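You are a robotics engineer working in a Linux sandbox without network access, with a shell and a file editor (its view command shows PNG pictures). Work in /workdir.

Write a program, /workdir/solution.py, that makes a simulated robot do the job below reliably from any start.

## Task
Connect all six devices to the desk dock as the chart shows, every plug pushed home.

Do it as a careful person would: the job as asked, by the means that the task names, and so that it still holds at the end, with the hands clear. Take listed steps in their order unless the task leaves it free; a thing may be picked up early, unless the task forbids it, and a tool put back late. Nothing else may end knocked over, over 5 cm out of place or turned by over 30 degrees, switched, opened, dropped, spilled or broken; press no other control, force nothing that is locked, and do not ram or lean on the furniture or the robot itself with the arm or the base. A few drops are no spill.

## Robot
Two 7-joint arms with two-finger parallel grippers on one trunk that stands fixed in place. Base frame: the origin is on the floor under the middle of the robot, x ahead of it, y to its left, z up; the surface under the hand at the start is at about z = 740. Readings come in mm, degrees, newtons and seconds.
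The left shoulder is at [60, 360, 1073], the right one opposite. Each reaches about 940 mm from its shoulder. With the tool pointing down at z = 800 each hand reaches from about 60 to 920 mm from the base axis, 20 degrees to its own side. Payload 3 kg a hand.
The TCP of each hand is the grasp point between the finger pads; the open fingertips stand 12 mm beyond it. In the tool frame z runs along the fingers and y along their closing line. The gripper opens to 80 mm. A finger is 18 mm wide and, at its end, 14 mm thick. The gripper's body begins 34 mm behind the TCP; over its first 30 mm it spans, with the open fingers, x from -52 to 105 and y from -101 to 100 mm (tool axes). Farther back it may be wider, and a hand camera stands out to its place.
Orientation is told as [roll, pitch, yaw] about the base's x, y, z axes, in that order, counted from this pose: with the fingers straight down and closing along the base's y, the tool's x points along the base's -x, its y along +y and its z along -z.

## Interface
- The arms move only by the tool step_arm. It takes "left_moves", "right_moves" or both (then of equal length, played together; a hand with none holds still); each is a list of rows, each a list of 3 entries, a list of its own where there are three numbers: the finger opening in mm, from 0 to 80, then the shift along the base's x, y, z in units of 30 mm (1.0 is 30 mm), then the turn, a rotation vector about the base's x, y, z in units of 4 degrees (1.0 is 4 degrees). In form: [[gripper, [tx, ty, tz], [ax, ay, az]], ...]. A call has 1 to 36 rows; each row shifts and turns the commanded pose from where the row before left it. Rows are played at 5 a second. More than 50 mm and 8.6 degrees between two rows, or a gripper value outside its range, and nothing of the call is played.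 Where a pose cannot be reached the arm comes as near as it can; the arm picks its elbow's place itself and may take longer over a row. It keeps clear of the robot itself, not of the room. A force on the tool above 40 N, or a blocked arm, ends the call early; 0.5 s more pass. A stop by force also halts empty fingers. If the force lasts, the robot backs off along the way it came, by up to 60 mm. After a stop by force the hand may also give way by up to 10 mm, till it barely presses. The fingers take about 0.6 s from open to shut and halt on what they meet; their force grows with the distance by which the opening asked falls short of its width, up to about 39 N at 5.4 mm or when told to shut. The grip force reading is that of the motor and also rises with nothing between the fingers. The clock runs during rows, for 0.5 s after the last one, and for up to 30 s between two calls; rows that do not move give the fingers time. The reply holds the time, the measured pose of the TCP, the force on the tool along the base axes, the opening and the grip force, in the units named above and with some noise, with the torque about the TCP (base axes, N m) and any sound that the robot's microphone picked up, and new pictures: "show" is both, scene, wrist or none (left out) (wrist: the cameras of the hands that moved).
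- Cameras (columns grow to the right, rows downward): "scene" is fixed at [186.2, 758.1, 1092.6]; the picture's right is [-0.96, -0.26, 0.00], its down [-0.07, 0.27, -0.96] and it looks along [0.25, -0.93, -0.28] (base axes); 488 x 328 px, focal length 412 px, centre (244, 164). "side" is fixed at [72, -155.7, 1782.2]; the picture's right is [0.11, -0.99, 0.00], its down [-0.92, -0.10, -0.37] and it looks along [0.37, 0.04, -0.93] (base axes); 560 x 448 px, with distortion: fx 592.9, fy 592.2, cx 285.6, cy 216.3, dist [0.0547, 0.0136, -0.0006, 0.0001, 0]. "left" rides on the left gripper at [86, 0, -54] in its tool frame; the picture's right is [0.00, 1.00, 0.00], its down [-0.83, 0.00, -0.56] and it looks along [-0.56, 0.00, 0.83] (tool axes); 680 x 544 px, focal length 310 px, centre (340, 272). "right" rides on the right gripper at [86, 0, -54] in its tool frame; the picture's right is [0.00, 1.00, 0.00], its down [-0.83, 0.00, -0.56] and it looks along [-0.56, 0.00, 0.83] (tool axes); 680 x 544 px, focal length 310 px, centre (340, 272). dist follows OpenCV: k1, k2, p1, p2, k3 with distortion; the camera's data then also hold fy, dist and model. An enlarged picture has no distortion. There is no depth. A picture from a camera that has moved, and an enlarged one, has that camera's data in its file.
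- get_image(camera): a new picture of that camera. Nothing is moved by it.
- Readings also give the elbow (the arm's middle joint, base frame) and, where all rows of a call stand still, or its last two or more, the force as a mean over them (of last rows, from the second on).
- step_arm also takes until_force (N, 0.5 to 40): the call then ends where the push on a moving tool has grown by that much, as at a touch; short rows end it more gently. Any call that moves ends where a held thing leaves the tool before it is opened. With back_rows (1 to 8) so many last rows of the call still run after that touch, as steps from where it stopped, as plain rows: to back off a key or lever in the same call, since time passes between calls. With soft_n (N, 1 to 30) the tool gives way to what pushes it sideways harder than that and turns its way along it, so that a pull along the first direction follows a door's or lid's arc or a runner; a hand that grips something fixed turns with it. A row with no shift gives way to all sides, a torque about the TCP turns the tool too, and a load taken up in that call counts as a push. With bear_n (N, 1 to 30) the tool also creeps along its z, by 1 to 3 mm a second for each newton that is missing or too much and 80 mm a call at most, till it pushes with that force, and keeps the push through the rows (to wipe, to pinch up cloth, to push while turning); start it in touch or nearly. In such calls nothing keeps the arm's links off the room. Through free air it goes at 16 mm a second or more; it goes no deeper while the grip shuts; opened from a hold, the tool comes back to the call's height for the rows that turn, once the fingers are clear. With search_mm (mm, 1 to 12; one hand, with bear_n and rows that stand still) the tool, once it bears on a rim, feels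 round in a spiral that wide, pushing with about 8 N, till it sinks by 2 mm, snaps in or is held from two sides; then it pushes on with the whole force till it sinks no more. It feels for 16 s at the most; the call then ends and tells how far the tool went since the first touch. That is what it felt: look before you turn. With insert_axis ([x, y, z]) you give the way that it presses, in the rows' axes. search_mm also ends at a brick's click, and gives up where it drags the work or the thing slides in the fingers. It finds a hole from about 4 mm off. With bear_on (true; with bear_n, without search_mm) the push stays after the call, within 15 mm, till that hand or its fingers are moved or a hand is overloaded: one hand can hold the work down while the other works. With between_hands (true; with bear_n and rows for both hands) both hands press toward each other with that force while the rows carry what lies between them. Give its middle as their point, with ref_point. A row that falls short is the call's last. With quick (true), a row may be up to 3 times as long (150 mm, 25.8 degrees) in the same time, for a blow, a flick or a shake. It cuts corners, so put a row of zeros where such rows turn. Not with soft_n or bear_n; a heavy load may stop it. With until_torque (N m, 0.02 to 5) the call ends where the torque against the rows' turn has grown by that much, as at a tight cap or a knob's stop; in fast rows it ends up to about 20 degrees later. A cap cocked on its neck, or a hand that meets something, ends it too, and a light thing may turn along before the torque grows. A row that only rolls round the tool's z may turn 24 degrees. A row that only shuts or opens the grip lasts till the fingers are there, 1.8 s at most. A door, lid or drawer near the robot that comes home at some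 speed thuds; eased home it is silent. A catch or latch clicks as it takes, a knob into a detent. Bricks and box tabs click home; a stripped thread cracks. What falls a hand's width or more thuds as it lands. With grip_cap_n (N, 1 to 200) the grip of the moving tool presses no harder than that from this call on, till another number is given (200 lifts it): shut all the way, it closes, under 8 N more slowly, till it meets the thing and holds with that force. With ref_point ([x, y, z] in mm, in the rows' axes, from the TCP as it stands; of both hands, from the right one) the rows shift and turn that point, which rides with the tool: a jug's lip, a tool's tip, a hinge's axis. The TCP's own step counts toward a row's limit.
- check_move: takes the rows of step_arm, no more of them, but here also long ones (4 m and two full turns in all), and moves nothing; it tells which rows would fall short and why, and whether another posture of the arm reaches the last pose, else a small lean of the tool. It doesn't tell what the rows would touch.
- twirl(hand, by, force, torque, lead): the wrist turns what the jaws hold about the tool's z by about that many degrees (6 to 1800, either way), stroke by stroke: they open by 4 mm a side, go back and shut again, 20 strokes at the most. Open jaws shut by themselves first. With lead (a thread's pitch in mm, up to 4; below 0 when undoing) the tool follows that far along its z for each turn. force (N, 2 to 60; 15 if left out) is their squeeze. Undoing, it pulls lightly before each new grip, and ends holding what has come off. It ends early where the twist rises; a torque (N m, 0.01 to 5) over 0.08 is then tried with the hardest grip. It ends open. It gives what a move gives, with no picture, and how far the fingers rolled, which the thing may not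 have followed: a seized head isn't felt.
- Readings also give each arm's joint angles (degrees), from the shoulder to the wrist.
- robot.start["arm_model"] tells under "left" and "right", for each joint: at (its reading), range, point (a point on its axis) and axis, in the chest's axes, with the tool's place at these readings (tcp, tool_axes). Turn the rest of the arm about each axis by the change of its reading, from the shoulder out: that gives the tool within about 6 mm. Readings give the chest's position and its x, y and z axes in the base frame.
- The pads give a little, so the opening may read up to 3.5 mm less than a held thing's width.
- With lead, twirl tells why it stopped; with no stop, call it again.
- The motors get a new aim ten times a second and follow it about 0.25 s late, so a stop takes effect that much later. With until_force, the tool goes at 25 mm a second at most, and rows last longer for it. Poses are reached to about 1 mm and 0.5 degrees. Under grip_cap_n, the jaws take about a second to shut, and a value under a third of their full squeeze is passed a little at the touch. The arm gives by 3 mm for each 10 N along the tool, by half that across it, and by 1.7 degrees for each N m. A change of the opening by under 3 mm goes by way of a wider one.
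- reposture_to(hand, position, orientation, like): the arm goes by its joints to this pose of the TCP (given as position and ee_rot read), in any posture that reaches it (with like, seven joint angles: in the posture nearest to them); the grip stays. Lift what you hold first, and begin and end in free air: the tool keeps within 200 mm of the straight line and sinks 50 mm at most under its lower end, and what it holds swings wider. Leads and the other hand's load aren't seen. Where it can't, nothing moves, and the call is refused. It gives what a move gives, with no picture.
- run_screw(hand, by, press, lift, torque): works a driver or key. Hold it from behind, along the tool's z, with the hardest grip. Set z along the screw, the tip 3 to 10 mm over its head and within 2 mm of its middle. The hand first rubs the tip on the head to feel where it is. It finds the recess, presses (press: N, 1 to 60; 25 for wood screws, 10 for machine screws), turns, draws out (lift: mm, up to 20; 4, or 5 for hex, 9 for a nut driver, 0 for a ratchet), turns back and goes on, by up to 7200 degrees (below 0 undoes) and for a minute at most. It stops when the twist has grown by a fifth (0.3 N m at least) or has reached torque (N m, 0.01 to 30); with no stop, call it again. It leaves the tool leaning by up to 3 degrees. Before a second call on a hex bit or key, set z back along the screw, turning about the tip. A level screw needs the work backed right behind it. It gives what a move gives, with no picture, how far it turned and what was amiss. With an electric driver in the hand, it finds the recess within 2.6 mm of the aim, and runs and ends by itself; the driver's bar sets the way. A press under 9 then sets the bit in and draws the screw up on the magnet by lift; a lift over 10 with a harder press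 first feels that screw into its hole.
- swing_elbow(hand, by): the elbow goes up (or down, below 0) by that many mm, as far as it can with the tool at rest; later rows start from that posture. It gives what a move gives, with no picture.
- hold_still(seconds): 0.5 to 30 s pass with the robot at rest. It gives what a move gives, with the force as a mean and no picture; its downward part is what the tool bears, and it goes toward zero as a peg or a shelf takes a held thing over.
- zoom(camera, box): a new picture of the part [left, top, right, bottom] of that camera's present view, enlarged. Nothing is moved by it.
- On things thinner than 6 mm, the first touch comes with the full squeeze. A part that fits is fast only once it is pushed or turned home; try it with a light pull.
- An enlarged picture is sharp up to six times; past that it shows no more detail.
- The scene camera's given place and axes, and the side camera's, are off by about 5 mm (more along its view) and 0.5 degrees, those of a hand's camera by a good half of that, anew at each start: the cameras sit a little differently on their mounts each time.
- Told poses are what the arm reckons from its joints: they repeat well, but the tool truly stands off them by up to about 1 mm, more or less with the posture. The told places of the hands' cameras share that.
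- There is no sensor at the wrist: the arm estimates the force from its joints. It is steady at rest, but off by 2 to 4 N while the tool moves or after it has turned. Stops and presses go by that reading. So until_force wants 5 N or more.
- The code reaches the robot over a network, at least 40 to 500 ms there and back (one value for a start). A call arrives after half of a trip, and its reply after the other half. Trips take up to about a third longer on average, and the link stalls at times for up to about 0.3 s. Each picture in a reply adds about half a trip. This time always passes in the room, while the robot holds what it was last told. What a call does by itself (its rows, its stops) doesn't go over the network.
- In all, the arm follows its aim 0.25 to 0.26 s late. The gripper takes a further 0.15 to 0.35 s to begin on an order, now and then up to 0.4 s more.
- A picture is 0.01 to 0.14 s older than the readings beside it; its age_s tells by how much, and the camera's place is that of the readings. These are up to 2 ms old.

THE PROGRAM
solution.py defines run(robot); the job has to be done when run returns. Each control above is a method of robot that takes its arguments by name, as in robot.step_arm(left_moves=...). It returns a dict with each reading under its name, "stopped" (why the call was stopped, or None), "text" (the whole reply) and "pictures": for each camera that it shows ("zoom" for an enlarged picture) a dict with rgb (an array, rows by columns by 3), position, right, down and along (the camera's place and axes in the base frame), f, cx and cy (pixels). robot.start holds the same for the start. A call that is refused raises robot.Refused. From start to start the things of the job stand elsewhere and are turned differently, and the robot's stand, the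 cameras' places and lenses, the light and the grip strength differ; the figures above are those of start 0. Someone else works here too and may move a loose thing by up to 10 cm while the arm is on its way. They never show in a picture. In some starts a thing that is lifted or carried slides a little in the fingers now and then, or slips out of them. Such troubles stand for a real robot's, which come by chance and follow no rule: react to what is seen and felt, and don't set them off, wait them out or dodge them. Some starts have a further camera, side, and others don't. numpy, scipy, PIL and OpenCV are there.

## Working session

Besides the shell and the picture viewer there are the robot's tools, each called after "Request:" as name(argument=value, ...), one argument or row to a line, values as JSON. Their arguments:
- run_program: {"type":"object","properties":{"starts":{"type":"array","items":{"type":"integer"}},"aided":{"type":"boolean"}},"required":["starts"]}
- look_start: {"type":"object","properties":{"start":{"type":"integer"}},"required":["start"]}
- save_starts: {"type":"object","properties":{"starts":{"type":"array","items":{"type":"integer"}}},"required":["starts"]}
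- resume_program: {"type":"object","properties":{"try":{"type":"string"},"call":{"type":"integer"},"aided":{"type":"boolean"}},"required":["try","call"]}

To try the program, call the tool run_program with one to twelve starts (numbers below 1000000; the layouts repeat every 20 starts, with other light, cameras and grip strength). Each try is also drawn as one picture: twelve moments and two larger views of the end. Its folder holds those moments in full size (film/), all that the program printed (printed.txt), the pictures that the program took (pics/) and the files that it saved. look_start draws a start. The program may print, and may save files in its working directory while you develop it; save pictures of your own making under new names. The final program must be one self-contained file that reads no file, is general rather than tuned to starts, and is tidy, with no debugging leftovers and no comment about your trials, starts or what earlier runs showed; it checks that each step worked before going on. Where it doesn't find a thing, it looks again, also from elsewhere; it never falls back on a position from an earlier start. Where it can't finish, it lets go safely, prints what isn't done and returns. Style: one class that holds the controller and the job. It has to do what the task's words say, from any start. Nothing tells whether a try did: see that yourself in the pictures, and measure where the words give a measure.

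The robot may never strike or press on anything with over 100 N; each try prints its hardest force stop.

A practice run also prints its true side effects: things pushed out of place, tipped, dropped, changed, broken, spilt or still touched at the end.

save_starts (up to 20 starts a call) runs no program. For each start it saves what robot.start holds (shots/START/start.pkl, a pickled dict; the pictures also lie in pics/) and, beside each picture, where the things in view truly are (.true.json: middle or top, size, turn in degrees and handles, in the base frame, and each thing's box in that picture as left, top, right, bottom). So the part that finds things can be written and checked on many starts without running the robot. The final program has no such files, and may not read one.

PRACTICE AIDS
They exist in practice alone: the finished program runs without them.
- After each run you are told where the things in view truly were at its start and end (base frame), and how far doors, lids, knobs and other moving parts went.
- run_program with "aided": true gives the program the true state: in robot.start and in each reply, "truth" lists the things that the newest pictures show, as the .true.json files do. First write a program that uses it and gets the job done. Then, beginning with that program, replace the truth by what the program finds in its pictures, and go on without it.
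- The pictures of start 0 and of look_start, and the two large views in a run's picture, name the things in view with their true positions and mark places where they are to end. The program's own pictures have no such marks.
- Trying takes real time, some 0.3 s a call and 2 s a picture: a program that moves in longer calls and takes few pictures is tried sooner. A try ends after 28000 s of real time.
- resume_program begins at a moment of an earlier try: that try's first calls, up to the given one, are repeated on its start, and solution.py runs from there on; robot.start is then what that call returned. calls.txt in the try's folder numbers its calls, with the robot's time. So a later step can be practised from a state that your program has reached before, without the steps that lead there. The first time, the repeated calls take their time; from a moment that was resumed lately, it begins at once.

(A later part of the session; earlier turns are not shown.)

```bash
cd /workdir; cat -n dev/p1.py | sed -n 1,420p
```

```text
     1	"""Connects six devices to a desk dock with two arms and their hand cameras.
     2	
     3	Lengths are in mm, angles in degrees. A thing's pose is (x, y, yaw) of the middle of its front on
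     4	the desk: for a device the face with the port, for a plug the end of its body that carries the tip.
     5	A hand's pose is (position, rotation matrix); its lean is how far it tilts back toward the robot.
     6	"""
     7	import itertools
     8	from types import SimpleNamespace as Thing
     9	
    10	import cv2
    11	import numpy as np
    12	from scipy.optimize import linear_sum_assignment
    13	from scipy.spatial import ConvexHull
    14	from scipy.spatial.transform import Rotation
    15	
    16	DESK = 740.
    17	AHEAD, LEFT, UP = np.eye(3)
    18	HANDS = {'left': 1, 'right': -1}
    19	
    20	# Joint angles of an arm at rest, and at work with its elbow tucked in, away from the wall.
    21	RESTING = (0, -44, 0, 146, 0, 78, 0)
    22	TUCKED = (-55, -45, 80, 145, 50, 60, -20)
    23	
    24	# Colours are tones: log brightness, redness and yellowness, counted from the grey of the fingers.
    25	TONE = np.float32([[1 / 3, 1 / 3, 1 / 3], [1, -1, 0], [0, 1, -1]])
    26	WOOD = Thing(tone=(-.75, .26, .37), spread=(.5, .06, .1))
    27	
    28	# The chart: each lead, the device that it serves, its plug and the outline of its ports.
    29	LEADS = {
    30	    'black': Thing(device='power bank', width=12, height=11, tip=9, port=(8., 8.),
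    31	                   tone=(-1.45, .05, .03), spread=(.35, .07, .09)),
    32	    'blue': Thing(device='drive', width=16, height=11, tip=9, port=(14.6, 7.),
    33	                  tone=(-.8, -.42, -.5), spread=(.5, .2, .2)),
    34	    'yellow': Thing(device='router', width=16, height=14, tip=13, port=(14.4, 10.6),
    35	                    tone=(-.5, .21, 1.3), spread=(.5, .1, .33)),
    36	    'white': Thing(device='projector', width=20, height=11, tip=9, port=(16.6, 7.),
    37	                   tone=(-.1, .05, .08), spread=(.3, .06, .08)),
    38	    'red': Thing(device='microphone', width=12, height=11, tip=7, port=(10.9, 5.1),
    39	                 tone=(-1.1, 1.15, .14), spread=(.5, .33, .16)),
    40	    'green': Thing(device='speaker', width=12, height=11, tip=14, port=(6., 6.),
    41	                   tone=(-1.05, -.55, .58), spread=(.5, .24, .2))}
    42	BODY, BOOT, BOOT_WIDTH = 28., 9., 7.
    43	PORT_HEIGHT, BAR_HEIGHT = 28., 10.5
    44	DOCK_PORTS = (95., 57., 19., -19., -57., -95.)
    45	
    46	# Width, depth, height, tone of the top, and parts that stand out (x0, x1, y0, y1, z0, z1, radius).
    47	DEVICES = {
    48	    'dock': (236, 84, 62, (-1.05, .04, .03), []),
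    49	    'speaker': (70, 78, 116, (-.25, .29, .1), [(-4, 0, -28, 28, 48, 106, 1)]),
    50	    'projector': (72, 92, 78, (-.15, .08, .19), [(-6, 0, -32, -2, 42, 72, 1)]),
    51	    'drive': (48, 97, 118, (-1.46, .05, .05), []),
    52	    'power bank': (66, 84, 62, (-.5, .03, .03), []),
    53	    'router': (72, 83, 132, (0, .04, .07), [(68, 76, 18, 26, 132, 198, 3), (68, 76, -26, -18, 132, 198, 3)]),
    54	    'microphone': (66, 72, 54, (-1.6, .06, .05), [(14.5, 57.5, -21.5, 21.5, 80, 176, 21.4)])}
    55	
    56	# The hand as convex parts in the tool frame; the y of a finger's parts counts from its pad.
    57	FINGER = [np.array([(x, y, z) for x in (-9, 9) for y, z in ((0, 11.7), (14, 11.7), (0, -6), (14.5, -6))]),
    58	          np.array([(x, y, z) for x in (-11, 11) for y, z in ((8, -7), (16, -7), (17, -36), (44, -29), (44, -36))])]
    59	PALM = [np.array(list(itertools.product((-23, 23), (-101, 101), (-35, -100)))),
    60	        np.array(list(itertools.product((-52, -23), (-15, 15), (-45, -82)))),
    61	        np.array([(x, y, z) for y in (-22, 22) for x, z in ((88, -48), (105, -69), (85, -95), (23, -95), (23, -72))]),
    62	        np.array(list(itertools.product((-50, 50), (-50, 50), (-100, -260))))]
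    63	CAMERA = np.array([86., 0., -54.])
    64	PAD_EDGES = np.array([[[9, 9.6, 8.2], [9, 9.6, -5.9]], [[9, 8.45, -6.05], [-9, 8.45, -6.1]],
    65	                      [[-9, 8.45, -5.7], [-9, .4, -5.55]], [[7.5, 9.7, 10.6], [7, .3, 10.6]]])
    66	PAD_MIDDLE = np.array([9., 4., -3.])
    67	FINGER_GREY = np.array([(9, y, z) for y, z in ((12, 4), (12, 0), (12, -3), (15, -9), (18, -12), (21, -15))])
    68	
    69	
    70	def heading(yaw):
    71	    return np.array([np.cos(np.radians(yaw)), np.sin(np.radians(yaw)), 0.])
    72	
    73	
    74	def tool_axes(roll, pitch, yaw):
    75	    return Rotation.from_euler('xyz', [roll, pitch, yaw], degrees=True).as_matrix() * [-1, 1, -1]
    76	
    77	
    78	def stance(position, lean, yaw=0.):
    79	    return np.array(position, float), tool_axes(0, -lean, yaw)
    80	
    81	
    82	def lean_of(pose):
    83	    return np.degrees(np.arcsin(-pose[1][2, 0]))
    84	
    85	
    86	def moved(pose, shift):
    87	    return pose[0] + shift, pose[1]
    88	
    89	
    90	def offset(start, goal):
    91	    """The shift and the turn, as a rotation vector, that lead from one hand pose to another."""
    92	    return goal[0] - start[0], Rotation.from_matrix(goal[1] @ start[1].T).as_rotvec(degrees=True)
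    93	
    94	
    95	def along(route):
    96	    """Closely spaced hand poses along a route."""
    97	    poses = [route[0]]
    98	    for start, goal in zip(route, route[1:]):
    99	        shift, turn = offset(start, goal)
   100	        count = int(max(np.linalg.norm(shift) / 10, np.linalg.norm(turn) / 4)) + 1
   101	        poses += [(start[0] + t * shift, Rotation.from_rotvec(t * turn, degrees=True).as_matrix() @ start[1])
   102	                  for t in np.arange(1, count + 1) / count]
   103	    return poses
   104	
   105	
   106	def holding(grip, pose, height, gap=0.):
   107	    """The hand's pose that has the gripped thing at that pose and height, or gap short of it."""
   108	    return stance(spot(pose, grip.ahead - gap, 0, height + grip.above), grip.lean, pose[2])
   109	
   110	
   111	def placed(points, poses):
   112	    """Points of a thing's own frame in the base frame, one set for each pose."""
   113	    poses = np.atleast_2d(poses)
   114	    c, s = np.cos(np.radians(poses[:, 2:])), np.sin(np.radians(poses[:, 2:]))
   115	    x, y, z = np.reshape(points, (-1, 3)).T
   116	    return np.stack([poses[:, :1] + c * x - s * y, poses[:, 1:2] + s * x + c * y, DESK + z + 0 * c], -1)
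   117	
   118	
   119	def spot(pose, x, y, z):
   120	    return placed([x, y, z], pose)[0, 0]
   121	
   122	
   123	def local(points, pose):
   124	    return (points - [pose[0], pose[1], DESK]) @ np.array([heading(pose[2]), heading(pose[2] + 90), UP]).T
   125	
   126	
   127	def block(x0, x1, y0, y1, z0, z1, radius):
   128	    low, high = np.array([x0, y0, z0], float), np.array([x1, y1, z1], float)
   129	    return Thing(middle=(low + high) / 2, half=(high - low) / 2, radius=radius)
   130	
   131	
   132	def corners(box):
   133	    return box.middle + box.half * np.array(list(itertools.product((-1, 1), repeat=3)))
   134	
   135	
   136	def skin(box, pitch):
   137	    """Points spread over a rounded box."""
   138	    grid = np.stack(np.meshgrid(*[np.linspace(-h, h, int(2 * h / pitch) + 2) for h in box.half]), -1)
   139	    points = grid[(np.abs(grid) >= box.half - 1e-6).any(-1)]
   140	    core = np.clip(points, box.radius - box.half, box.half - box.radius)
   141	    return box.middle + core + box.radius * (points - core) / np.linalg.norm(points - core, axis=1, keepdims=True)
   142	
   143	
   144	def outline(box, eye, count=8):
   145	    """The silhouette of a rounded box as seen from eye: points and their outward normals."""
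   146	    core, points, normals = box.half - box.radius, [], []
   147	    for k, sign in itertools.product(range(3), itertools.product((-1, 1), repeat=2)):
   148	        across = [(k + 1) % 3, (k + 2) % 3]
   149	        corner = box.middle[across] + core[across] * sign
   150	        a, b = corner - eye[across]
   151	        if core[k] >= 1 and a * b * sign[0] * sign[1] < 0:
   152	            line, normal = np.zeros((2, count, 3))
   153	            line[:, across], line[:, k] = corner, box.middle[k] + core[k] * np.linspace(-1, 1, count)
   154	            normal[:, across] = np.abs([b, a]) * sign / np.hypot(a, b)
   155	            points.append(line + box.radius * normal)
   156	            normals.append(normal)
   157	    return np.reshape(points, (-1, 3)), np.reshape(normals, (-1, 3))
   158	
   159	
   160	def project(view, points):
   161	    q = (points - view.eye) @ view.axes.T
   162	    return view.centre + view.f * q[..., :2] / np.maximum(q[..., 2:], 1.) - .5
   163	
   164	
   165	def sample(image, pixels):
   166	    return cv2.remap(image, pixels.astype(np.float32), None, cv2.INTER_LINEAR)
   167	
   168	
   169	def softened(view, image, size, place):
   170	    """The image blurred to suit details of that size in mm at that place."""
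   171	    return cv2.GaussianBlur(image, (0, 0), max(.6 * size * view.f / np.linalg.norm(view.eye - place), .3))
   172	
   173	
   174	def visible(view, points, things, margin=0.):
   175	    """Which points are in the picture and behind neither the hand nor one of the things."""
   176	    seen = sample(view.clear, project(view, points)) > .99
   177	    for thing in things:
   178	        start = local(view.eye, thing.pose)
   179	        way = local(points, thing.pose) - start + 1e-6
   180	        for box in thing.boxes:
   181	            a, b = ((box.middle + side * (box.half + margin) - start) / way for side in (-1, 1))
   182	            near, far = np.minimum(a, b).max(-1), np.maximum(a, b).min(-1)
   183	            seen &= ~((near < far) & (near < .99) & (far > 0))
   184	    return seen
   185	
   186	
   187	def likeness(tones, tone, spread):
   188	    return np.exp(-.5 * (((tones - np.float32(tone)) / np.float32(spread)) ** 2).sum(-1))
   189	
   190	
   191	def level(area, height, cell):
   192	    x, y = np.mgrid[area[0]:area[1]:cell, area[2]:area[3]:cell]
   193	    return np.stack([x, y, np.full_like(x, DESK + height)], -1)
   194	
   195	
   196	def climb(score, start, steps, reach=2, rounds=2):
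   197	    """Maximises a score, which takes many candidates at once, on ever finer grids."""
   198	    grid = np.array(list(itertools.product(*[range(-reach, reach + 1) if step else [0] for step in steps])))
   199	    grid, best = grid[np.argsort(np.abs(grid).sum(1), kind='stable')], np.array(start, float)
   200	    for k in range(rounds):
   201	        tried = best + grid * np.array(steps) / 2 ** k
   202	        values = score(tried)
   203	        best = tried[np.argmax(values)]
   204	    return best, values.max()
   205	
   206	
   207	def on_finger(points, side, opening):
   208	    return (points + LEFT * opening / 2) * [1, side, 1]
   209	
   210	
   211	class DockJob:
   212	    def __init__(self, robot):
   213	        self.robot, self.state = robot, robot.start
   214	        self.opening = dict.fromkeys(HANDS, 80.)
   215	        self.load = dict.fromkeys(HANDS)
   216	        self.mount, self.grey = {}, {}
   217	        self.finger_planes, self.palm_planes = ([np.unique(ConvexHull(part).equations.round(4), axis=0)
   218	                                                 for part in parts] for parts in (FINGER, PALM))
   219	        self.devices = {name: self.new_device(name) for name in DEVICES}
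   220	        self.dock = self.devices['dock']
   221	        self.rail = self.middle = None
   222	        self.ports = [Thing(colour=colour, device=device, offset=place, side=np.sign(socket), filled=False, tries=0)
   223	                      for (colour, lead), socket in zip(LEADS.items(), DOCK_PORTS)
   224	                      for device, place in ((self.dock, socket), (self.devices[lead.device], 0.))
   225	                      if device.name != 'power bank']
   226	        self.plugs = []
   227	        self.cables = np.zeros((0, 3))
   228	
   229	    # ------------------------------------------------------------------ the things on the desk
   230	
   231	    @staticmethod
   232	    def new_device(name):
   233	        width, depth, height, tone, parts = DEVICES[name]
   234	        boxes = [block(0, depth, -width / 2, width / 2, 0, height, 4.)] + [block(*part) for part in parts]
   235	        return Thing(name=name, width=width, depth=depth, height=height, tone=tone, boxes=boxes, pose=None,
   236	                     seated=False, skin=np.vstack([skin(box, 5.) for box in boxes]))
   237	
   238	    @staticmethod
   239	    def new_plug(colour, pose, axis=None):
   240	        lead = LEADS[colour]
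   241	        w, h = lead.width / 2, lead.height / 2
   242	        z = h if axis is None else axis
   243	        boxes = [block(-BODY, 0, -w, w, z - h, z + h, 1.8), block(-BODY - BOOT, -BODY, -3.5, 3.5, z - 3.5, z + 3.5, 1),
   244	                 block(0, lead.tip, 3 - w, w - 3, z - 3, z + 3, 1)]
   245	        return Thing(colour=colour, lead=lead, pose=np.array(pose, float), axis=z, boxes=boxes, quality=0.,
   246	                     skin=np.vstack([skin(box, 3.) for box in boxes]))
   247	
   248	    @staticmethod
   249	    def port_pose(port):
   250	        return np.r_[spot(port.device.pose, 0, port.offset, 0)[:2], port.device.pose[2]]
   251	
   252	    def standing(self, but=None):
   253	        return [device for device in self.devices.values() if device.pose is not None and device is not but]
   254	
   255	    def plugged(self):
   256	        return [self.new_plug(port.colour, self.port_pose(port), PORT_HEIGHT) for port in self.ports if port.filled]
   257	
   258	    def obstacles(self, *but):
   259	        """Points on everything that the hand has to keep clear of."""
   260	        things = [thing for thing in self.standing() + self.plugs + self.plugged()
   261	                  if not any(thing is other for other in but)]
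   262	        clouds = [placed(thing.skin, thing.pose)[0] for thing in things]
   263	        if self.rail is not None:
   264	            across, along = (a.reshape(-1, 1) for a in np.mgrid[-225:226:10, 0:390:10])
   265	            chart = across * LEFT + along * (.57 * AHEAD + .82 * UP)
   266	            rail = skin(block(0, 9, -460, 460, 40, 50, 1), 8.)
   267	            clouds.append(np.vstack([chart, rail]) + [self.rail, self.middle, DESK])
   268	        return np.vstack(clouds + [np.zeros((0, 3))])
   269	
   270	    def clearance(self, poses, opening, cloud, load=None):
   271	        """For each pose, how far the hand and what it holds stay from the cloud, 30 mm at most."""
   272	        rooms = []
   273	        for position, axes in poses:
   274	            near = (cloud[np.abs(cloud - position - 30 * UP).max(1) < 220] - position) @ axes
   275	            folded = np.c_[near[:, 0], np.abs(near[:, 1]) - opening / 2, near[:, 2]]
   276	            parts = [(folded, p) for p in self.finger_planes] + [(near, p) for p in self.palm_planes]
   277	            rooms.append(min((planes[:, :3] @ points.T + planes[:, 3:]).max(0).min(initial=30.)
   278	                             for points, planes in parts + ([(near, load.planes)] if load else [])))
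   279	        return np.array(rooms)
   280	
   281	    @staticmethod
   282	    def as_load(thing, pose):
   283	        """A thing's hull in the frame of a hand at that pose."""
   284	        points = (placed([corners(box) for box in thing.boxes], thing.pose)[0] - pose[0]) @ pose[1]
   285	        return Thing(thing=thing, corners=points, planes=np.unique(ConvexHull(points).equations.round(4), axis=0))
   286	
   287	    # ------------------------------------------------------------------ pictures
   288	
   289	    def look(self, hand, target=None, zoom=1):
   290	        """A picture from the hand's camera, enlarged about target if asked, with its place put right."""
   291	        if target is None:
   292	            picture = self.robot.get_image(camera=hand)['pictures'][hand]
   293	        else:
   294	            position, axes = self.pose(hand)
   295	            x, y, z = (target - position) @ axes - CAMERA
   296	            middle = np.array([340, 272]) + 310 * np.array([y, -.827 * x - .563 * z]) / (.827 * z - .563 * x)
   297	            size = np.array([5, 4]) * round(136 / zoom)
   298	            corner = np.clip(middle - size / 2, 0, [680, 544] - size).astype(int)
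   299	            picture = self.robot.zoom(camera=hand, box=[*corner.tolist(), *(corner + size).tolist()])['pictures']['zoom']
   300	        u, _, v = np.linalg.svd(np.array([picture[k] for k in ('right', 'down', 'along')], float))
   301	        view = Thing(hand=hand, rgb=picture['rgb'], eye=np.array(picture['position'], float), axes=u @ v, f=picture['f'],
   302	                     centre=np.array([picture['cx'], picture['cy']]), pose=self.pose(hand),
   303	                     opening=self.state[hand + '_gripper_width'], load=self.load[hand])
   304	        return self.develop(view)
   305	
   306	    def develop(self, view):
   307	        hand, (tcp, axes) = view.hand, view.pose
   308	        tones = np.log(cv2.GaussianBlur(view.rgb.astype(np.float32), (0, 0), .6) + 4) @ TONE.T
   309	        if hand not in self.mount:
   310	            self.mount[hand] = self.mount_error(view, tones[..., 0])
   311	        sight = (tcp - view.eye) / np.linalg.norm(tcp - view.eye)
   312	        view.eye = view.eye + axes @ self.mount[hand][:3]
   313	        view.axes = view.axes @ Rotation.from_rotvec(sight * self.mount[hand][3], degrees=True).as_matrix().T
   314	        if hand not in self.grey:
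   315	            spots = np.array([on_finger(FINGER_GREY, side, view.opening) for side in (-1, 1)])
   316	            self.grey[hand] = np.median(sample(tones, project(view, tcp + spots @ axes.T)), (0, 1))
   317	        view.tones = tones - self.grey[hand]
   318	        view.clear, view.shares = np.ones(tones.shape[:2], np.float32), None
   319	        parts = [on_finger(part, side, view.opening) for part in FINGER for side in (-1, 1)]
   320	        for part in parts + [np.maximum(PALM[0], [-99, -999, -60])] + ([view.load.corners] if view.load else []):
   321	            hull = cv2.convexHull(project(view, tcp + part @ axes.T).round().astype(np.int32))
   322	            cv2.fillConvexPoly(view.clear, hull, 0)
   323	        view.clear = cv2.erode(view.clear, np.ones((7, 7), np.uint8))
   324	        return view
   325	
   326	    @staticmethod
   327	    def mount_error(view, brightness):
   328	        """How the camera sits off its told place (shift, roll), from the edges of the finger pads."""
   329	        tcp, axes = view.pose
   330	        points, inward = [], []
   331	        for side, (a, b) in itertools.product((-1, 1), PAD_EDGES):
   332	            line = tcp + on_finger(np.vstack([np.linspace(a, b, 10)[1:-1], PAD_MIDDLE]), side, view.opening) @ axes.T
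   333	            pixels = project(view, line)
   334	            normal = (pixels[-2] - pixels[0])[::-1] * [1, -1]
   335	            points.append(line[:-1])
   336	            inward += [normal * np.sign(normal @ (pixels[-1] - pixels[0])) / np.linalg.norm(normal)] * 8
   337	        points, inward = np.vstack(points), np.array(inward)
   338	        swing = np.radians(np.cross((tcp - view.eye) / np.linalg.norm(tcp - view.eye), points - tcp))
   339	        weights, error = np.tile(np.repeat([1, 1, .5, .5], 8), 2), np.zeros(4)
   340	        for gap, steps, reach, rounds in ((3., (1.5, 1.5, 1.5, 0), 7, 1), (1., (.4, .4, .4, .2), 2, 4)):
   341	            soft = cv2.GaussianBlur(brightness, (0, 0), gap * .6)
   342	
   343	            def score(errors):
   344	                pixels = project(view, points - errors[:, None, :3] @ axes.T - errors[:, None, 3:] * swing)
   345	                return (sample(soft, pixels - gap * inward) - sample(soft, pixels + gap * inward)) @ weights
   346	            error, _ = climb(score, error, steps, reach, rounds)
   347	        return error
   348	
   349	    @staticmethod
   350	    def share(view, colour):
   351	        """For each pixel, how surely it shows that lead, or the desk, rather than something else."""
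   352	        if view.shares is None:
   353	            odds = {name: likeness(view.tones, kind.tone, kind.spread) ** .5 for name, kind in {**LEADS, 'wood': WOOD}.items()}
   354	            total = sum(odds.values()) + .03
   355	            view.shares = {name: odd / total for name, odd in odds.items()}
   356	        return view.shares[colour]
   357	
   358	    # ------------------------------------------------------------------ finding devices
   359	
   360	    def fit_device(self, views, device, pose, gaps):
   361	        """Moves the device's outline onto the edges in the pictures; gives its pose and the contrast."""
   362	        others, quality = self.standing(device) + self.plugged(), 0.
   363	        if self.rail is not None:
   364	            others.append(Thing(pose=(self.rail, self.middle, 0), boxes=[block(4, 9, -449, 449, 0, 50, 0)]))
   365	        boxes = [box for box in device.boxes if box.half.min() > 10]
   366	        for gap in gaps:
   367	            seen = []
   368	            for view in views:
   369	                soft = softened(view, view.tones, gap, spot(pose, 0, 0, device.height / 2)) * np.float32([1, 2, 2])
   370	                for box in boxes:
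   371	                    points, normals = outline(box, local(view.eye, pose), 10)
   372	                    own = Thing(pose=pose, boxes=[other for other in boxes if other is not box])
   373	                    use = visible(view, placed(points, pose), others + [own])[0]
   374	                    if use.sum() >= 5:
   375	                        seen.append((view, soft, (points - gap * normals)[use], (points + gap * normals)[use]))
   376	            if not seen:
   377	                return pose, 0.
   378	
   379	            def score(poses):
   380	                steps = [sample(soft, project(view, placed(inner, poses))) - sample(soft, project(view, placed(outer, poses)))
   381	                         for view, soft, inner, outer in seen]
   382	                return np.sqrt(np.linalg.norm(np.hstack(steps), axis=-1)).mean(1)
   383	            pose, quality = climb(score, pose, np.array([.8, .8, 80 / max(device.width, device.depth)]) * gap)
   384	        return pose, quality
   385	
   386	    def find_device(self, views, device):
   387	        """Searches the desk for a top of the device's colour and size; tells whether there is one."""
   388	        cell, others = 3., self.standing(device)
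   389	        area = (400, 1000, -700, 650) if self.rail is None else (self.rail - 290, self.rail + 240, self.middle - 600, self.middle + 560)
   390	        plane, votes, count = level(area, device.height, cell), 0., .3
   391	        for view in views:
   392	            seen = visible(view, plane, others)
   393	            votes = votes + seen * likeness(sample(view.tones, project(view, plane)), device.tone, (.35, .06, .07))
   394	            count = count + seen
   395	        chart = (votes / count).astype(np.float32)
   396	        if self.rail is not None:
   397	            chart[(plane[..., 0] > self.rail + 10) & (np.abs(plane[..., 1] - self.middle) < 200)] = 0
   398	        for other in others:
   399	            q = local(plane, other.pose)
   400	            chart[(np.abs(q[..., 0] - other.depth / 2) < other.depth / 2) & (np.abs(q[..., 1]) < other.width / 2)] = 0
   401	        reach = int(np.hypot(device.depth, device.width) / 2 / cell) + 6
   402	        around, yaws, fits = level(np.array([-reach, reach + .5] * 2) * cell, 0, cell), np.arange(-48, 49, 6.), []
   403	        for yaw in yaws:
   404	            out = (np.abs(local(around, (0, 0, yaw))[..., :2]) - [device.depth / 2, device.width / 2]).max(-1)
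   405	            inside, ring = out < -cell / 2, (out > cell) & (out < 15)
   406	            fits.append(cv2.filter2D(chart, -1, np.float32(inside / inside.sum() - ring / ring.sum()), borderType=cv2.BORDER_CONSTANT))
   407	        fits, tried = np.array(fits), []
   408	        for _ in range(4):
   409	            k, i, j = np.unravel_index(np.argmax(fits), fits.shape)
   410	            if tried and fits[k, i, j] < .7 * tried[0][2]:
   411	                break
   412	            pose = np.r_[plane[i, j, :2] - heading(yaws[k])[:2] * device.depth / 2, yaws[k]]
   413	            tried.append((*self.fit_device(views, device, pose, (5, 3, 1.5, 1)), fits[k, i, j]))
   414	            fits[max(k - 2, 0):k + 3, max(i - 5, 0):i + 6, max(j - 5, 0):j + 6] = 0
   415	        pose, device.quality, device.match = max(tried, key=lambda t: t[1] + .3 * t[2])
   416	        if device.match < .22 or device.quality < .36:
   417	            return False
   418	        device.pose, device.seated = pose, False
   419	        return True
   420	
```

```bash
cd /workdir; cat -n dev/p1.py | sed -n 420,540p
```

```text
   420	
   421	    def confirm(self, views, device):
   422	        """Tells whether the device stands about where it is thought to, and puts its pose right."""
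   423	        if device.pose is None:
   424	            return False
   425	        pose, quality = self.fit_device(views, device, device.pose, (4, 2.5, 1.5, 1))
   426	        change = np.abs(pose - device.pose).max()
   427	        self.note('confirm', device.name, device.pose, '->', pose, round(quality, 2))  #D
   428	        if quality < .48 or change > 10:
   429	            return False
   430	        if change > 4 or not device.seated:
   431	            device.pose, device.seated = pose, False
   432	        return True
   433	
   434	    def find_port(self, view, port, reach):
   435	        """How far to the left of its supposed place the port is seen, and how clearly."""
   436	        pose, half = self.port_pose(port), np.array(LEADS[port.colour].port) / 2
   437	        if half[0] == half[1]:
   438	            normals = np.array([heading(a)[:2] for a in range(0, 360, 15)])
   439	            rim = normals * half
   440	        else:
   441	            along = np.linspace(-.6, .6, 6)
   442	            rim = np.array([p for s in (-1, 1) for t in along for p in ((s, t), (t, s))])
   443	            normals, rim = np.trunc(rim), rim * half
   444	        rim, hole = (np.c_[np.zeros(len(rim)), rim - inset * normals + [0, PORT_HEIGHT]] for inset in (.3, 1.5))
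   445	        soft = softened(view, np.ascontiguousarray(view.tones[..., 0]), .3, spot(pose, 0, 0, PORT_HEIGHT))
   446	
   447	        def score(shifts):
   448	            shifts = shifts[:, :1, None] * heading(pose[2] + 90) + shifts[:, 1:, None] * UP
   449	            a, b = (project(view, placed(points, pose) + shifts) for points in (rim, hole))
   450	            seen = sample(view.clear, a) > .99
   451	            return (seen * np.tanh(3 * (sample(soft, a) - sample(soft, b)))).sum(1) / np.maximum(seen.sum(1), 14)
   452	        grid = np.mgrid[-reach:reach + .01:.4, -4:4.01:.4].reshape(2, -1).T
   453	        return climb(score, grid[np.argmax(score(grid))], (.15, .15), 2, 1)
   454	
   455	    # ------------------------------------------------------------------ finding plugs
   456	
   457	    def plug_score(self, views, plug, things, gap):
   458	        """A batched score of poses near the plug's: its colour inside the outline and on the lead, not beyond."""
   459	        axis, terms = plug.boxes[0].middle[2], []
   460	        tail = np.array([(-BODY - d, 0, axis - d / 12) for d in (3, 6, 9, 12, 16, 20)])
   461	        nose = np.array([(plug.lead.tip + d, 0, axis - d / 12) for d in (2, 5, 8, 11, 14, 17)])
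   462	        for view, soft in views:
   463	            points, normals = outline(plug.boxes[0], local(view.eye, plug.pose), 6)
   464	            inner, outer = np.vstack([points - gap * normals, tail]), np.vstack([points + gap * normals, nose])
   465	            weight = np.r_[np.ones(len(points)), np.full(len(tail), .6)]
   466	            terms.append((view, soft, inner, outer, weight * visible(view, placed(inner, plug.pose), things)[0], weight.sum()))
   467	        total = max(sum(term[4].sum() for term in terms), .8 * terms[0][5])
   468	
   469	        def score(poses):
   470	            return sum((sample(soft, project(view, placed(inner, poses))) - sample(soft, project(view, placed(outer, poses)))) @ weight
   471	                       for view, soft, inner, outer, weight, _ in terms) / total
   472	        return score
   473	
   474	    def fit_plug(self, views, plug, things, gaps):
   475	        for gap in gaps:
   476	            soft = [(view, softened(view, self.share(view, plug.colour), gap * .6, spot(plug.pose, 0, 0, 0))) for view in views]
   477	            plug.pose, plug.quality = climb(self.plug_score(soft, plug, things, gap), plug.pose, np.array([.7, .6, 2]) * gap)
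   478	        return plug
   479	
   480	    def find_plugs(self, views, colour, plane, chart):
   481	        """The loose plugs that explain the blobs in a colour's chart of the desk."""
   482	        things, found = self.standing() + self.plugged(), []
   483	        blobs = cv2.GaussianBlur(cv2.morphologyEx(chart, cv2.MORPH_OPEN, np.ones((5, 5), np.uint8)), (0, 0), 4)
   484	        for _ in range(5):
   485	            i, j = np.unravel_index(np.argmax(blobs), blobs.shape)
   486	            if blobs[i, j] < .1:
   487	                break
   488	            place = plane[i, j]
   489	            blobs[np.linalg.norm(plane - place, axis=-1) < 20] = 0
   490	            near = [view for view in views if visible(view, place[None, None], things)[0, 0]] or views
   491	            near = sorted(near, key=lambda view: np.linalg.norm(view.eye - place))[:2]
   492	            soft = [(view, softened(view, self.share(view, colour), 1.5, place)) for view in near]
   493	            plug, tried = self.new_plug(colour, (0, 0, 0)), []
   494	            for yaw in range(-105, 106, 15):
   495	                plug.pose = np.r_[place[:2] + heading(yaw)[:2] * BODY / 2, yaw]
   496	                tried.append(climb(self.plug_score(soft, plug, things, 2.5), plug.pose, (2.5, 2.5, 0), 3, 1))
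   497	            plug.pose = max(tried, key=lambda t: t[1])[0]
   498	            found.append(self.fit_plug(near, plug, things, (2.5, 1.5, 1)))
   499	            plug.quality = self.plug_score(soft, plug, things, 2.5)(plug.pose[None])[0]
   500	        return found
   501	
   502	    def loose(self, colour):
   503	        return [plug for plug in self.plugs if plug.colour == colour]
   504	
   505	    def open_ports(self, colour):
   506	        return [port for port in self.ports if port.colour == colour and not port.filled]
   507	
   508	    def scan(self, views, area):
   509	        """Brings the loose plugs and the cables in an area of the desk up to date."""
   510	        things, plane, plugs = self.standing() + self.plugged(), level(area, 6, 1.5), []
   511	        weights = [visible(view, plane, things, 2.) * (100 / np.linalg.norm(plane - view.eye, axis=-1)) ** 6 for view in views]
   512	        pixels, total = [project(view, plane) for view in views], sum(weights)
   513	
   514	        def chart(colour):
   515	            votes = sum(weight * sample(self.share(view, colour), p) for view, weight, p in zip(views, weights, pixels))
   516	            return np.float32(votes / (total + 1e-12))
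   517	
   518	        def in_sight(plug):
   519	            points = placed(corners(plug.boxes[0]), plug.pose)
   520	            inside = (points[..., :2] > area[::2]).all() and (points[..., :2] < area[1::2]).all()
   521	            return inside and any(visible(view, points, things).all() for view in views)
   522	        for colour in LEADS:
   523	            wanted, kept = len(self.open_ports(colour)), []
   524	            found = self.find_plugs(views, colour, plane, chart(colour)) if wanted else []
   525	            self.note('  cand', colour, *[f'{p.pose.round()}{p.quality:.2f}' for p in found]) if found else 0  #D
   526	            found = sorted((plug for plug in found if plug.quality > .3), key=lambda plug: -plug.quality)
   527	            for plug in found + [plug for plug in self.loose(colour) if not in_sight(plug)]:
   528	                middle = spot(plug.pose, -BODY / 2, 0, 0)
   529	                if all(np.linalg.norm(middle - spot(other.pose, -BODY / 2, 0, 0)) > 18 for other in kept):
   530	                    kept.append(plug)
   531	            plugs += sorted(kept, key=lambda plug: -plug.quality)[:wanted]
   532	        self.plugs = plugs
   533	        bare = np.all([visible(view, plane, plugs, 2.) | (weight < total / 2) for view, weight in zip(views, weights)], 0)
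   534	        self.cables = plane[(chart('wood') < .3) & (total > 0) & bare] - 1.5 * UP
```

```bash
cd /workdir; cat -n dev/p2.py | sed -n 1,300p
```

```text
     1	
     2	    # ------------------------------------------------------------------ moving
     3	
     4	    def pose(self, hand):
     5	        return np.array(self.state[hand + '_position'], float), tool_axes(*self.state[hand + '_ee_rot'])
     6	
     7	    def width(self, hand):
     8	        return self.state[hand + '_gripper_width']
     9	
    10	    def tucked(self, hand):
    11	        return HANDS[hand] * self.state[hand + '_elbow'][1] < 260
    12	
    13	    def rows(self, hand, poses, pace):
    14	        """Rows that take the hand through the poses, with a pause at each."""
    15	        rows, opening = [], float(self.opening[hand])
    16	        for start, goal in zip([self.pose(hand), *poses], poses):
    17	            shift, turn = offset(start, goal)
    18	            count = int(max(np.linalg.norm(shift) / pace, np.linalg.norm(turn) / 7)) + 1
    19	            rows += [[opening, (shift / count / 30).tolist(), (turn / count / 4).tolist()]] * count
    20	            rows.append([opening, [0, 0, 0], [0, 0, 0]])
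    21	        return rows
    22	
    23	    def move(self, hand, *poses, pace=40., **options):
    24	        """Moves through the poses; tells whether that went without a stop."""
    25	        rows = self.rows(hand, poses, pace)
    26	        for first in range(0, len(rows), 36):
    27	            self.state = self.robot.step_arm(**{hand + '_moves': rows[first:first + 36]}, **options)
    28	            if self.state['stopped']:
    29	                return False
    30	        return True
    31	
    32	    def shift(self, hand, shift, **options):
    33	        return self.move(hand, moved(self.pose(hand), shift), **options)
    34	
    35	    def reach(self, hand, *poses, pace=40., within=4.):
    36	        """Moves through the poses in free air and makes sure that the hand is at the last."""
    37	        for route in (poses, poses[-1:], poses[-1:]):
    38	            if not self.move(hand, *route, pace=pace):
    39	                raise RuntimeError(f"the {hand} hand was stopped: {self.state['stopped']}")
    40	            miss = max(np.linalg.norm(part) for part in offset(self.pose(hand), poses[-1]))
    41	            if miss < within or miss > 25:
    42	                break
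    43	        if miss > 4:
    44	            raise RuntimeError(f'the {hand} hand falls short')
    45	
    46	    def set_fingers(self, hand, opening):
    47	        self.opening[hand] = opening
    48	        self.shift(hand, 0)
    49	
    50	    def let_go(self, hand, opening, way):
    51	        """Opens the fingers and draws them back along their length."""
    52	        self.set_fingers(hand, opening)
    53	        self.load[hand] = None
    54	        self.shift(hand, -way * self.pose(hand)[1][:, 2], pace=15.)
    55	
    56	    def travel(self, hand, goal, *but):
    57	        """Goes to a pose by the shortest way that keeps clear of things."""
    58	        start, cloud, load = self.pose(hand), self.obstacles(*but), self.load[hand]
    59	        opening = max(self.width(hand), self.opening[hand])
    60	        ends = self.clearance([start, goal], opening, cloud, load)
    61	        routes = [[start, *[(np.r_[p[0] - back, p[1], max(p[2], DESK + height)], axes) for p, axes in (start, goal)], goal]
    62	                  for height in ((0, 75, 110) if load else (0, 110, 160, 220, 270)) for back in (0, 25, 60, 120)]
    63	        routes.sort(key=lambda route: sum(np.linalg.norm(b[0] - a[0]) for a, b in zip(route, route[1:])))
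    64	        best = None
    65	        for route in routes:
    66	            route = [start] + [b for a, b in zip(route, route[1:]) if np.linalg.norm(b[0] - a[0]) > 0 or b[1] is not a[1]]
    67	            poses = along(route)
    68	            apart = [np.linalg.norm([p - end[0] for p, _ in poses], axis=1) for end in (start, goal)]
    69	            needed = np.minimum(12, np.minimum(ends[0] + apart[0] / 6, ends[1] + apart[1] / 6) - 1.5)
    70	            lack = (needed - self.clearance(poses, opening, cloud, load)).max()
    71	            if best is None or lack < best[0]:
    72	                best = lack, route
    73	            if lack <= 0:
    74	                break
    75	        self.note('travel', hand, [r[0].round().tolist() for r in best[1][1:]], 'lean', round(lean_of(goal)), 'lack', round(best[0], 1), 'ends', ends.round(1))  #D
    76	        if best[0] > 6:
    77	            raise RuntimeError(f'no free way for the {hand} hand')
    78	        self.reach(hand, *best[1][1:], pace=25. if load else 45.)
    79	
    80	    def reposture(self, hand, position, joints):
    81	        """Rises well above the desk, and goes by the joints to that place and posture."""
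    82	        x, y, z = self.pose(hand)[0]
    83	        if z < DESK + 245:
    84	            try:
    85	                self.travel(hand, stance((np.clip(x, 420, 480), y, DESK + 260), 0))
    86	            except RuntimeError:
    87	                self.shift(hand, [-20, 0, 120], pace=15.)
    88	        self.state = self.robot.reposture_to(hand=hand, position=list(position), orientation=[0, 0, 0], like=list(joints))
    89	        if self.state['stopped']:
    90	            raise RuntimeError(f"the {hand} arm was stopped: {self.state['stopped']}")
    91	
    92	    def park(self, hand):
    93	        rest = (380, 410 * HANDS[hand], 1150)
    94	        if np.linalg.norm(self.pose(hand)[0] - rest) > 20:
    95	            self.reposture(hand, rest, RESTING)
    96	
    97	    def take_over(self, side):
    98	        """Gives the hand of that side, ready for work, while the other gets out of its way."""
    99	        hand, other = ('left', 'right') if side > 0 else ('right', 'left')
   100	        self.park(other)
   101	        if not self.tucked(hand):
   102	            self.reposture(hand, (430, 260 * HANDS[hand], 1020), TUCKED)
   103	        return hand
   104	
   105	    def vantage(self, place, yaw, lean, back, height):
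   106	        """A roomy pose that has the camera so far behind and above a place, or else farther off."""
   107	        cloud = self.obstacles()
   108	        for extra in range(0, 300, 15):
   109	            eye, axes = stance(place - (back + .7 * extra) * heading(yaw) + (height + extra) * UP, lean, yaw)
   110	            pose = eye - axes @ CAMERA, axes
   111	            if self.clearance([pose], 80, cloud)[0] > 18:
   112	                break
   113	        return pose
   114	
   115	    # ------------------------------------------------------------------ surveying
   116	
   117	    def look_with_both(self, x, middle, spread, z, lean):
   118	        for hand in HANDS:
   119	            if self.pose(hand)[0][2] < DESK + 235 or self.tucked(hand):
   120	                self.park(hand)
   121	        self.opening = dict.fromkeys(HANDS, 80.)
   122	        rows = {hand: self.rows(hand, [stance((x, middle + side * spread, z), lean)], 45.) for hand, side in HANDS.items()}
   123	        count = max(map(len, rows.values()))
   124	        self.state = self.robot.step_arm(**{hand + '_moves': own + own[-1:] * (count - len(own)) for hand, own in rows.items()})
   125	        return [self.look(hand) for hand in HANDS]
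   126	
   127	    def survey(self):
   128	        """Finds the dock, the devices and the plugs, from further places as long as a device is missing."""
   129	        views = self.look_with_both(440, -35, 265, 990, -20) + self.look_with_both(620, -35, 265, 1060, -15)
   130	        for x, spread in ((520, 200), (380, 200), (680, 330), (None, None)):
   131	            if self.confirm(views, self.dock) or self.find_device(views, self.dock):
   132	                break
   133	            if x is None:
   134	                raise RuntimeError('the dock is not to be seen')
   135	            views += self.look_with_both(x, -35, spread, 1080, -10)
   136	        if self.rail is None:
   137	            self.rail, self.middle = self.dock.pose[0] + self.dock.depth + 8, self.dock.pose[1]
   138	        others = [device for device in self.devices.values() if device is not self.dock]
   139	        for back, spread, lean in ((-10, 320, -10), (120, 400, 0), (40, 220, -10), (200, 300, 0)):
   140	            views += self.look_with_both(min(self.rail - back, 740), self.middle, spread, 1060, lean)
   141	            others = [device for device in others if not self.confirm(views, device)]
   142	            others = [device for device in others if not self.find_device(views, device)]
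   143	            self.note('devices', *[f'{d.name}{d.pose}' for d in self.devices.values()], 'missing', [d.name for d in others])  #D
   144	            if not others:
   145	                break
   146	        self.scan(views, self.desk_area())
   147	        self.note('plugs', *[f'{p.colour}{p.pose.round()}{p.quality:.2f}' for p in self.plugs])  #D
   148	
   149	    def desk_area(self):
   150	        return np.array([self.rail - 390, self.rail, self.middle - 590, self.middle + 540])
   151	
   152	    def search_plugs(self, hand, colour):
   153	        """Looks over the hand's half of the desk, from further places as long as a plug is missing."""
   154	        self.opening[hand] = 80.
   155	        for back, across in ((200, 200), (230, 0), (170, 380), (280, 150), (140, 100)):
   156	            if len(self.loose(colour)) == len(self.open_ports(colour)):
   157	                return
   158	            self.travel(hand, stance((max(self.rail - back, 380), self.middle + HANDS[hand] * across, DESK + 235), -10))
   159	            self.scan([self.look(hand)], self.desk_area())
   160	
   161	    def locate(self, device):
   162	        """Looks at a device from close by, and searches for it if it isn't where it was; gives the hand."""
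   163	        for attempt in range(3):
   164	            if device.pose is not None:
   165	                hand = self.take_over(1 if device is self.dock else device.pose[1] - self.middle)
   166	                self.opening[hand] = 80.
   167	                back = 110 if device.pose[0] > self.rail else 170
   168	                self.travel(hand, self.vantage(spot(device.pose, 0, 0, 0), 0, 6, back, device.height + 120))
   169	                views = [self.look(hand)]
   170	                if self.confirm(views, device):
   171	                    return hand
   172	                if not attempt and self.find_device(views, device):
   173	                    continue
   174	            self.survey()
   175	        raise RuntimeError(f'the {device.name} is not to be seen')
   176	
   177	    # ------------------------------------------------------------------ setting the devices against the rail
   178	
   179	    def push_pose(self, device, lean, face):
   180	        """The hand's pose with its fingertips at a face that stands square at that x."""
   181	        tips = 11.7 * np.sin(np.radians(lean)) + 9 * np.cos(np.radians(lean))
   182	        return stance((face - tips, device.pose[1], DESK + (55 if device is self.dock else 45)), lean)
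   183	
   184	    def plan_push(self, device, opening, first):
   185	        """The x to which the hand can push the device's face from first on, and the least lean for that."""
   186	        flush, cloud = self.rail - device.depth, self.obstacles(device)
   187	        own = placed(device.skin[device.skin[:, 2] > 75], (flush, device.pose[1], 0))[0]
   188	        faces, plans = np.linspace(first - 14, flush, 25), [(0, 0)]
   189	        for lean in (14, 32, 43):
   190	            poses = [self.push_pose(device, lean, face) for face in faces]
   191	            if self.clearance(poses[-1:], opening, own)[0] > 3:
   192	                free = np.cumprod(self.clearance(poses, opening, cloud) > 3).sum()
   193	                plans.append((faces[free - 1] if free else 0, lean))
   194	        self.note('push plans', device.name, round(flush, 1), np.round(plans).tolist())  #D
   195	        return max(plans, key=lambda plan: min(plan[0], flush - self.slack(device)))
   196	
   197	    @staticmethod
   198	    def slack(device):
   199	        """The power bank takes no plug, so it only has to be out of the way."""
   200	        return 18 if device.name == 'power bank' else 0
   201	
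   202	    def seat(self, device):
   203	        """Pushes a device square against the rail, which then takes the push of its plug."""
   204	        face, slack, device.seated = None, self.slack(device), False
   205	        for _ in range(6):
   206	            hand = self.locate(device)
   207	            gap = self.rail - device.depth - device.pose[0]
   208	            if device.pose[0] > self.rail:
   209	                self.fetch(hand, device)
   210	            elif slack and gap < slack + 3:
   211	                device.seated = True
   212	                return
   213	            elif face is not None and abs(device.pose[2]) < 3 and abs(device.pose[0] - face) < 5 and gap < 7:
   214	                device.pose, device.seated = np.array([face, device.pose[1], 0.]), True
   215	                return
   216	            else:
   217	                face = self.push(hand, device)
   218	                if face is None:
   219	                    return
   220	        raise RuntimeError(f'the {device.name} does not come to stand against the rail')
   221	
   222	    def push(self, hand, device):
   223	        """One push with both fingertips; gives the x at which the face stopped, None if there is no room."""
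   224	        flush, yaw, opening = self.rail - device.depth, device.pose[2], min(device.width - 40, 62)
   225	        first = min(device.pose[0] - device.width / 2 * abs(np.sin(np.radians(yaw))), flush)
   226	        farthest, lean = self.plan_push(device, opening, first)
   227	        if farthest < min(first + 6, flush):
   228	            return None
   229	        self.opening[hand] = opening
   230	        self.travel(hand, self.push_pose(device, lean, first - 14))
   231	        beyond = 18 if device is self.dock else 5 if farthest == flush else 0
   232	        self.move(hand, self.push_pose(device, lean, farthest + beyond), pace=2. if beyond > 5 else 3., until_force=16)
   233	        for drag in range(4):
   234	            face = self.pose(hand)[0][0] - self.push_pose(device, lean, 0)[0][0]
   235	            self.note('pushed', device.name, 'short', round(flush - face, 1), self.state[hand + '_wrist_force'], bool(self.state['stopped']))  #D
   236	            if beyond != 5 or flush - face < 2 or abs(yaw) < 3 or drag == 3:
   237	                break
   238	            # Wedged on a rear corner: draw the front sideways, round that corner.
   239	            device.pose[1] = self.pose(hand)[0][1] + np.sign(yaw) * min(flush - face, 10) * device.depth / device.width
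   240	            self.move(hand, self.push_pose(device, lean, flush + 2), pace=2., until_force=16)
   241	        self.shift(hand, -25 * AHEAD, pace=15.)
   242	        device.pose = np.array([face, device.pose[1], 0.])
   243	        if device is self.dock:
   244	            self.rail = face + device.depth - 2
   245	        return face
   246	
   247	    def plan_carry(self, device):
   248	        """A grip from above and a free place before the rail, for a device that stands behind it."""
   249	        box, side = [box for box in device.boxes if box.half.min() > 10][-1], np.sign(device.pose[1] - self.middle)
   250	        whole, fixed = self.obstacles(*self.plugs), self.obstacles(device, *self.plugs)
   251	        places = [np.array([self.rail - device.depth - gap, self.middle + side * across, 0.])
   252	                  for gap in (8, 30, 55, 80) for across in range(150, 411, 6)]
   253	        best = None
   254	        for lean, short in itertools.product((12, 0, 24, -10), (4, 12)):
   255	            grip = Thing(lean=lean, ahead=box.middle[0] - short * (box.half[0] > 25), above=box.middle[2] + box.half[2] - 21)
   256	            grasp = holding(grip, device.pose, 0)
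   257	            room = self.clearance(along([moved(grasp, 50 * UP), grasp]), 80, whole).min()
   258	            load = self.as_load(device, grasp)
   259	            for place in places if room > 2 else []:
   260	                cost = (self.rail - place[0]) / 2 + abs(place[1] - device.pose[1]) / 8 + abs(lean - 12) + short + 40 / room
   261	                if best is None or cost < best[0] - 1:
   262	                    down = holding(grip, place, 0)
   263	                    seated = holding(grip, (self.rail - device.depth - 20, *place[1:]), 0)
   264	                    flank = fixed[(fixed[:, 2] < DESK + 40)]
   265	                    free = min(self.clearance([down, moved(down, 40 * UP)], 80, fixed).min() + 10,
   266	                               self.clearance([down, seated], 0, flank, load).min())
   267	                    cost += 6 * max(24 - free, 0)
   268	                    if free > 12 and (best is None or cost < best[0]):
   269	                        best = cost, grip, place
   270	        if best is None:
   271	            raise RuntimeError(f'no way to carry the {device.name}')
   272	        return best[1:]
   273	
   274	    def fetch(self, hand, device):
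   275	        """Lifts a device over the rail and sets it down before it."""
   276	        grip, place = self.plan_carry(device)
   277	        self.note('carry', grip, place)  #D
   278	        ground = np.array([place[0] - 45, self.rail, place[1] - device.width / 2 - 20, place[1] + device.width / 2 + 20])
   279	        for plug in list(self.plugs):
   280	            points = placed(plug.skin, plug.pose)[0, :, :2]
   281	            if ((points > ground[::2]) & (points < ground[1::2])).all(1).any():
   282	                self.clear_away(hand, plug, ground[0] - 25)
   283	        self.opening[hand] = 80.
   284	        self.travel(hand, holding(grip, device.pose, 65))
   285	        if not self.confirm([self.look(hand)], device):
   286	            return
   287	        grasp, down, cloud = holding(grip, device.pose, 0), holding(grip, place, 0), self.obstacles(device)
   288	        load = self.as_load(device, grasp)
   289	        routes = [[moved(pose, height * UP) for pose in (grasp, *via, down)] for height in (68, 80, 95, 130, 146, 190)
   290	                  for via in ([], [(np.r_[grasp[0][0], down[0][1:]], down[1])], [(np.r_[grasp[0][0] + 15, down[0][1:]], down[1])])]
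   291	        route = next((route for route in routes if self.clearance(along(route), 80, cloud, load).min() > 9), routes[-1])
   292	        self.reach(hand, moved(grasp, 42 * UP), within=1.)
   293	        if self.move(hand, grasp, pace=5., until_force=8):
   294	            self.set_fingers(hand, 0)
   295	            self.note('route', [r[0].round().tolist() for r in route], self.width(hand))  #D
   296	            if 30 < self.width(hand) < device.width + 3:
   297	                if self.move(hand, *route, moved(down, 22 * UP), pace=18.):
   298	                    device.pose = place
   299	                elif self.width(hand) > 30:
   300	                    down = grasp
```

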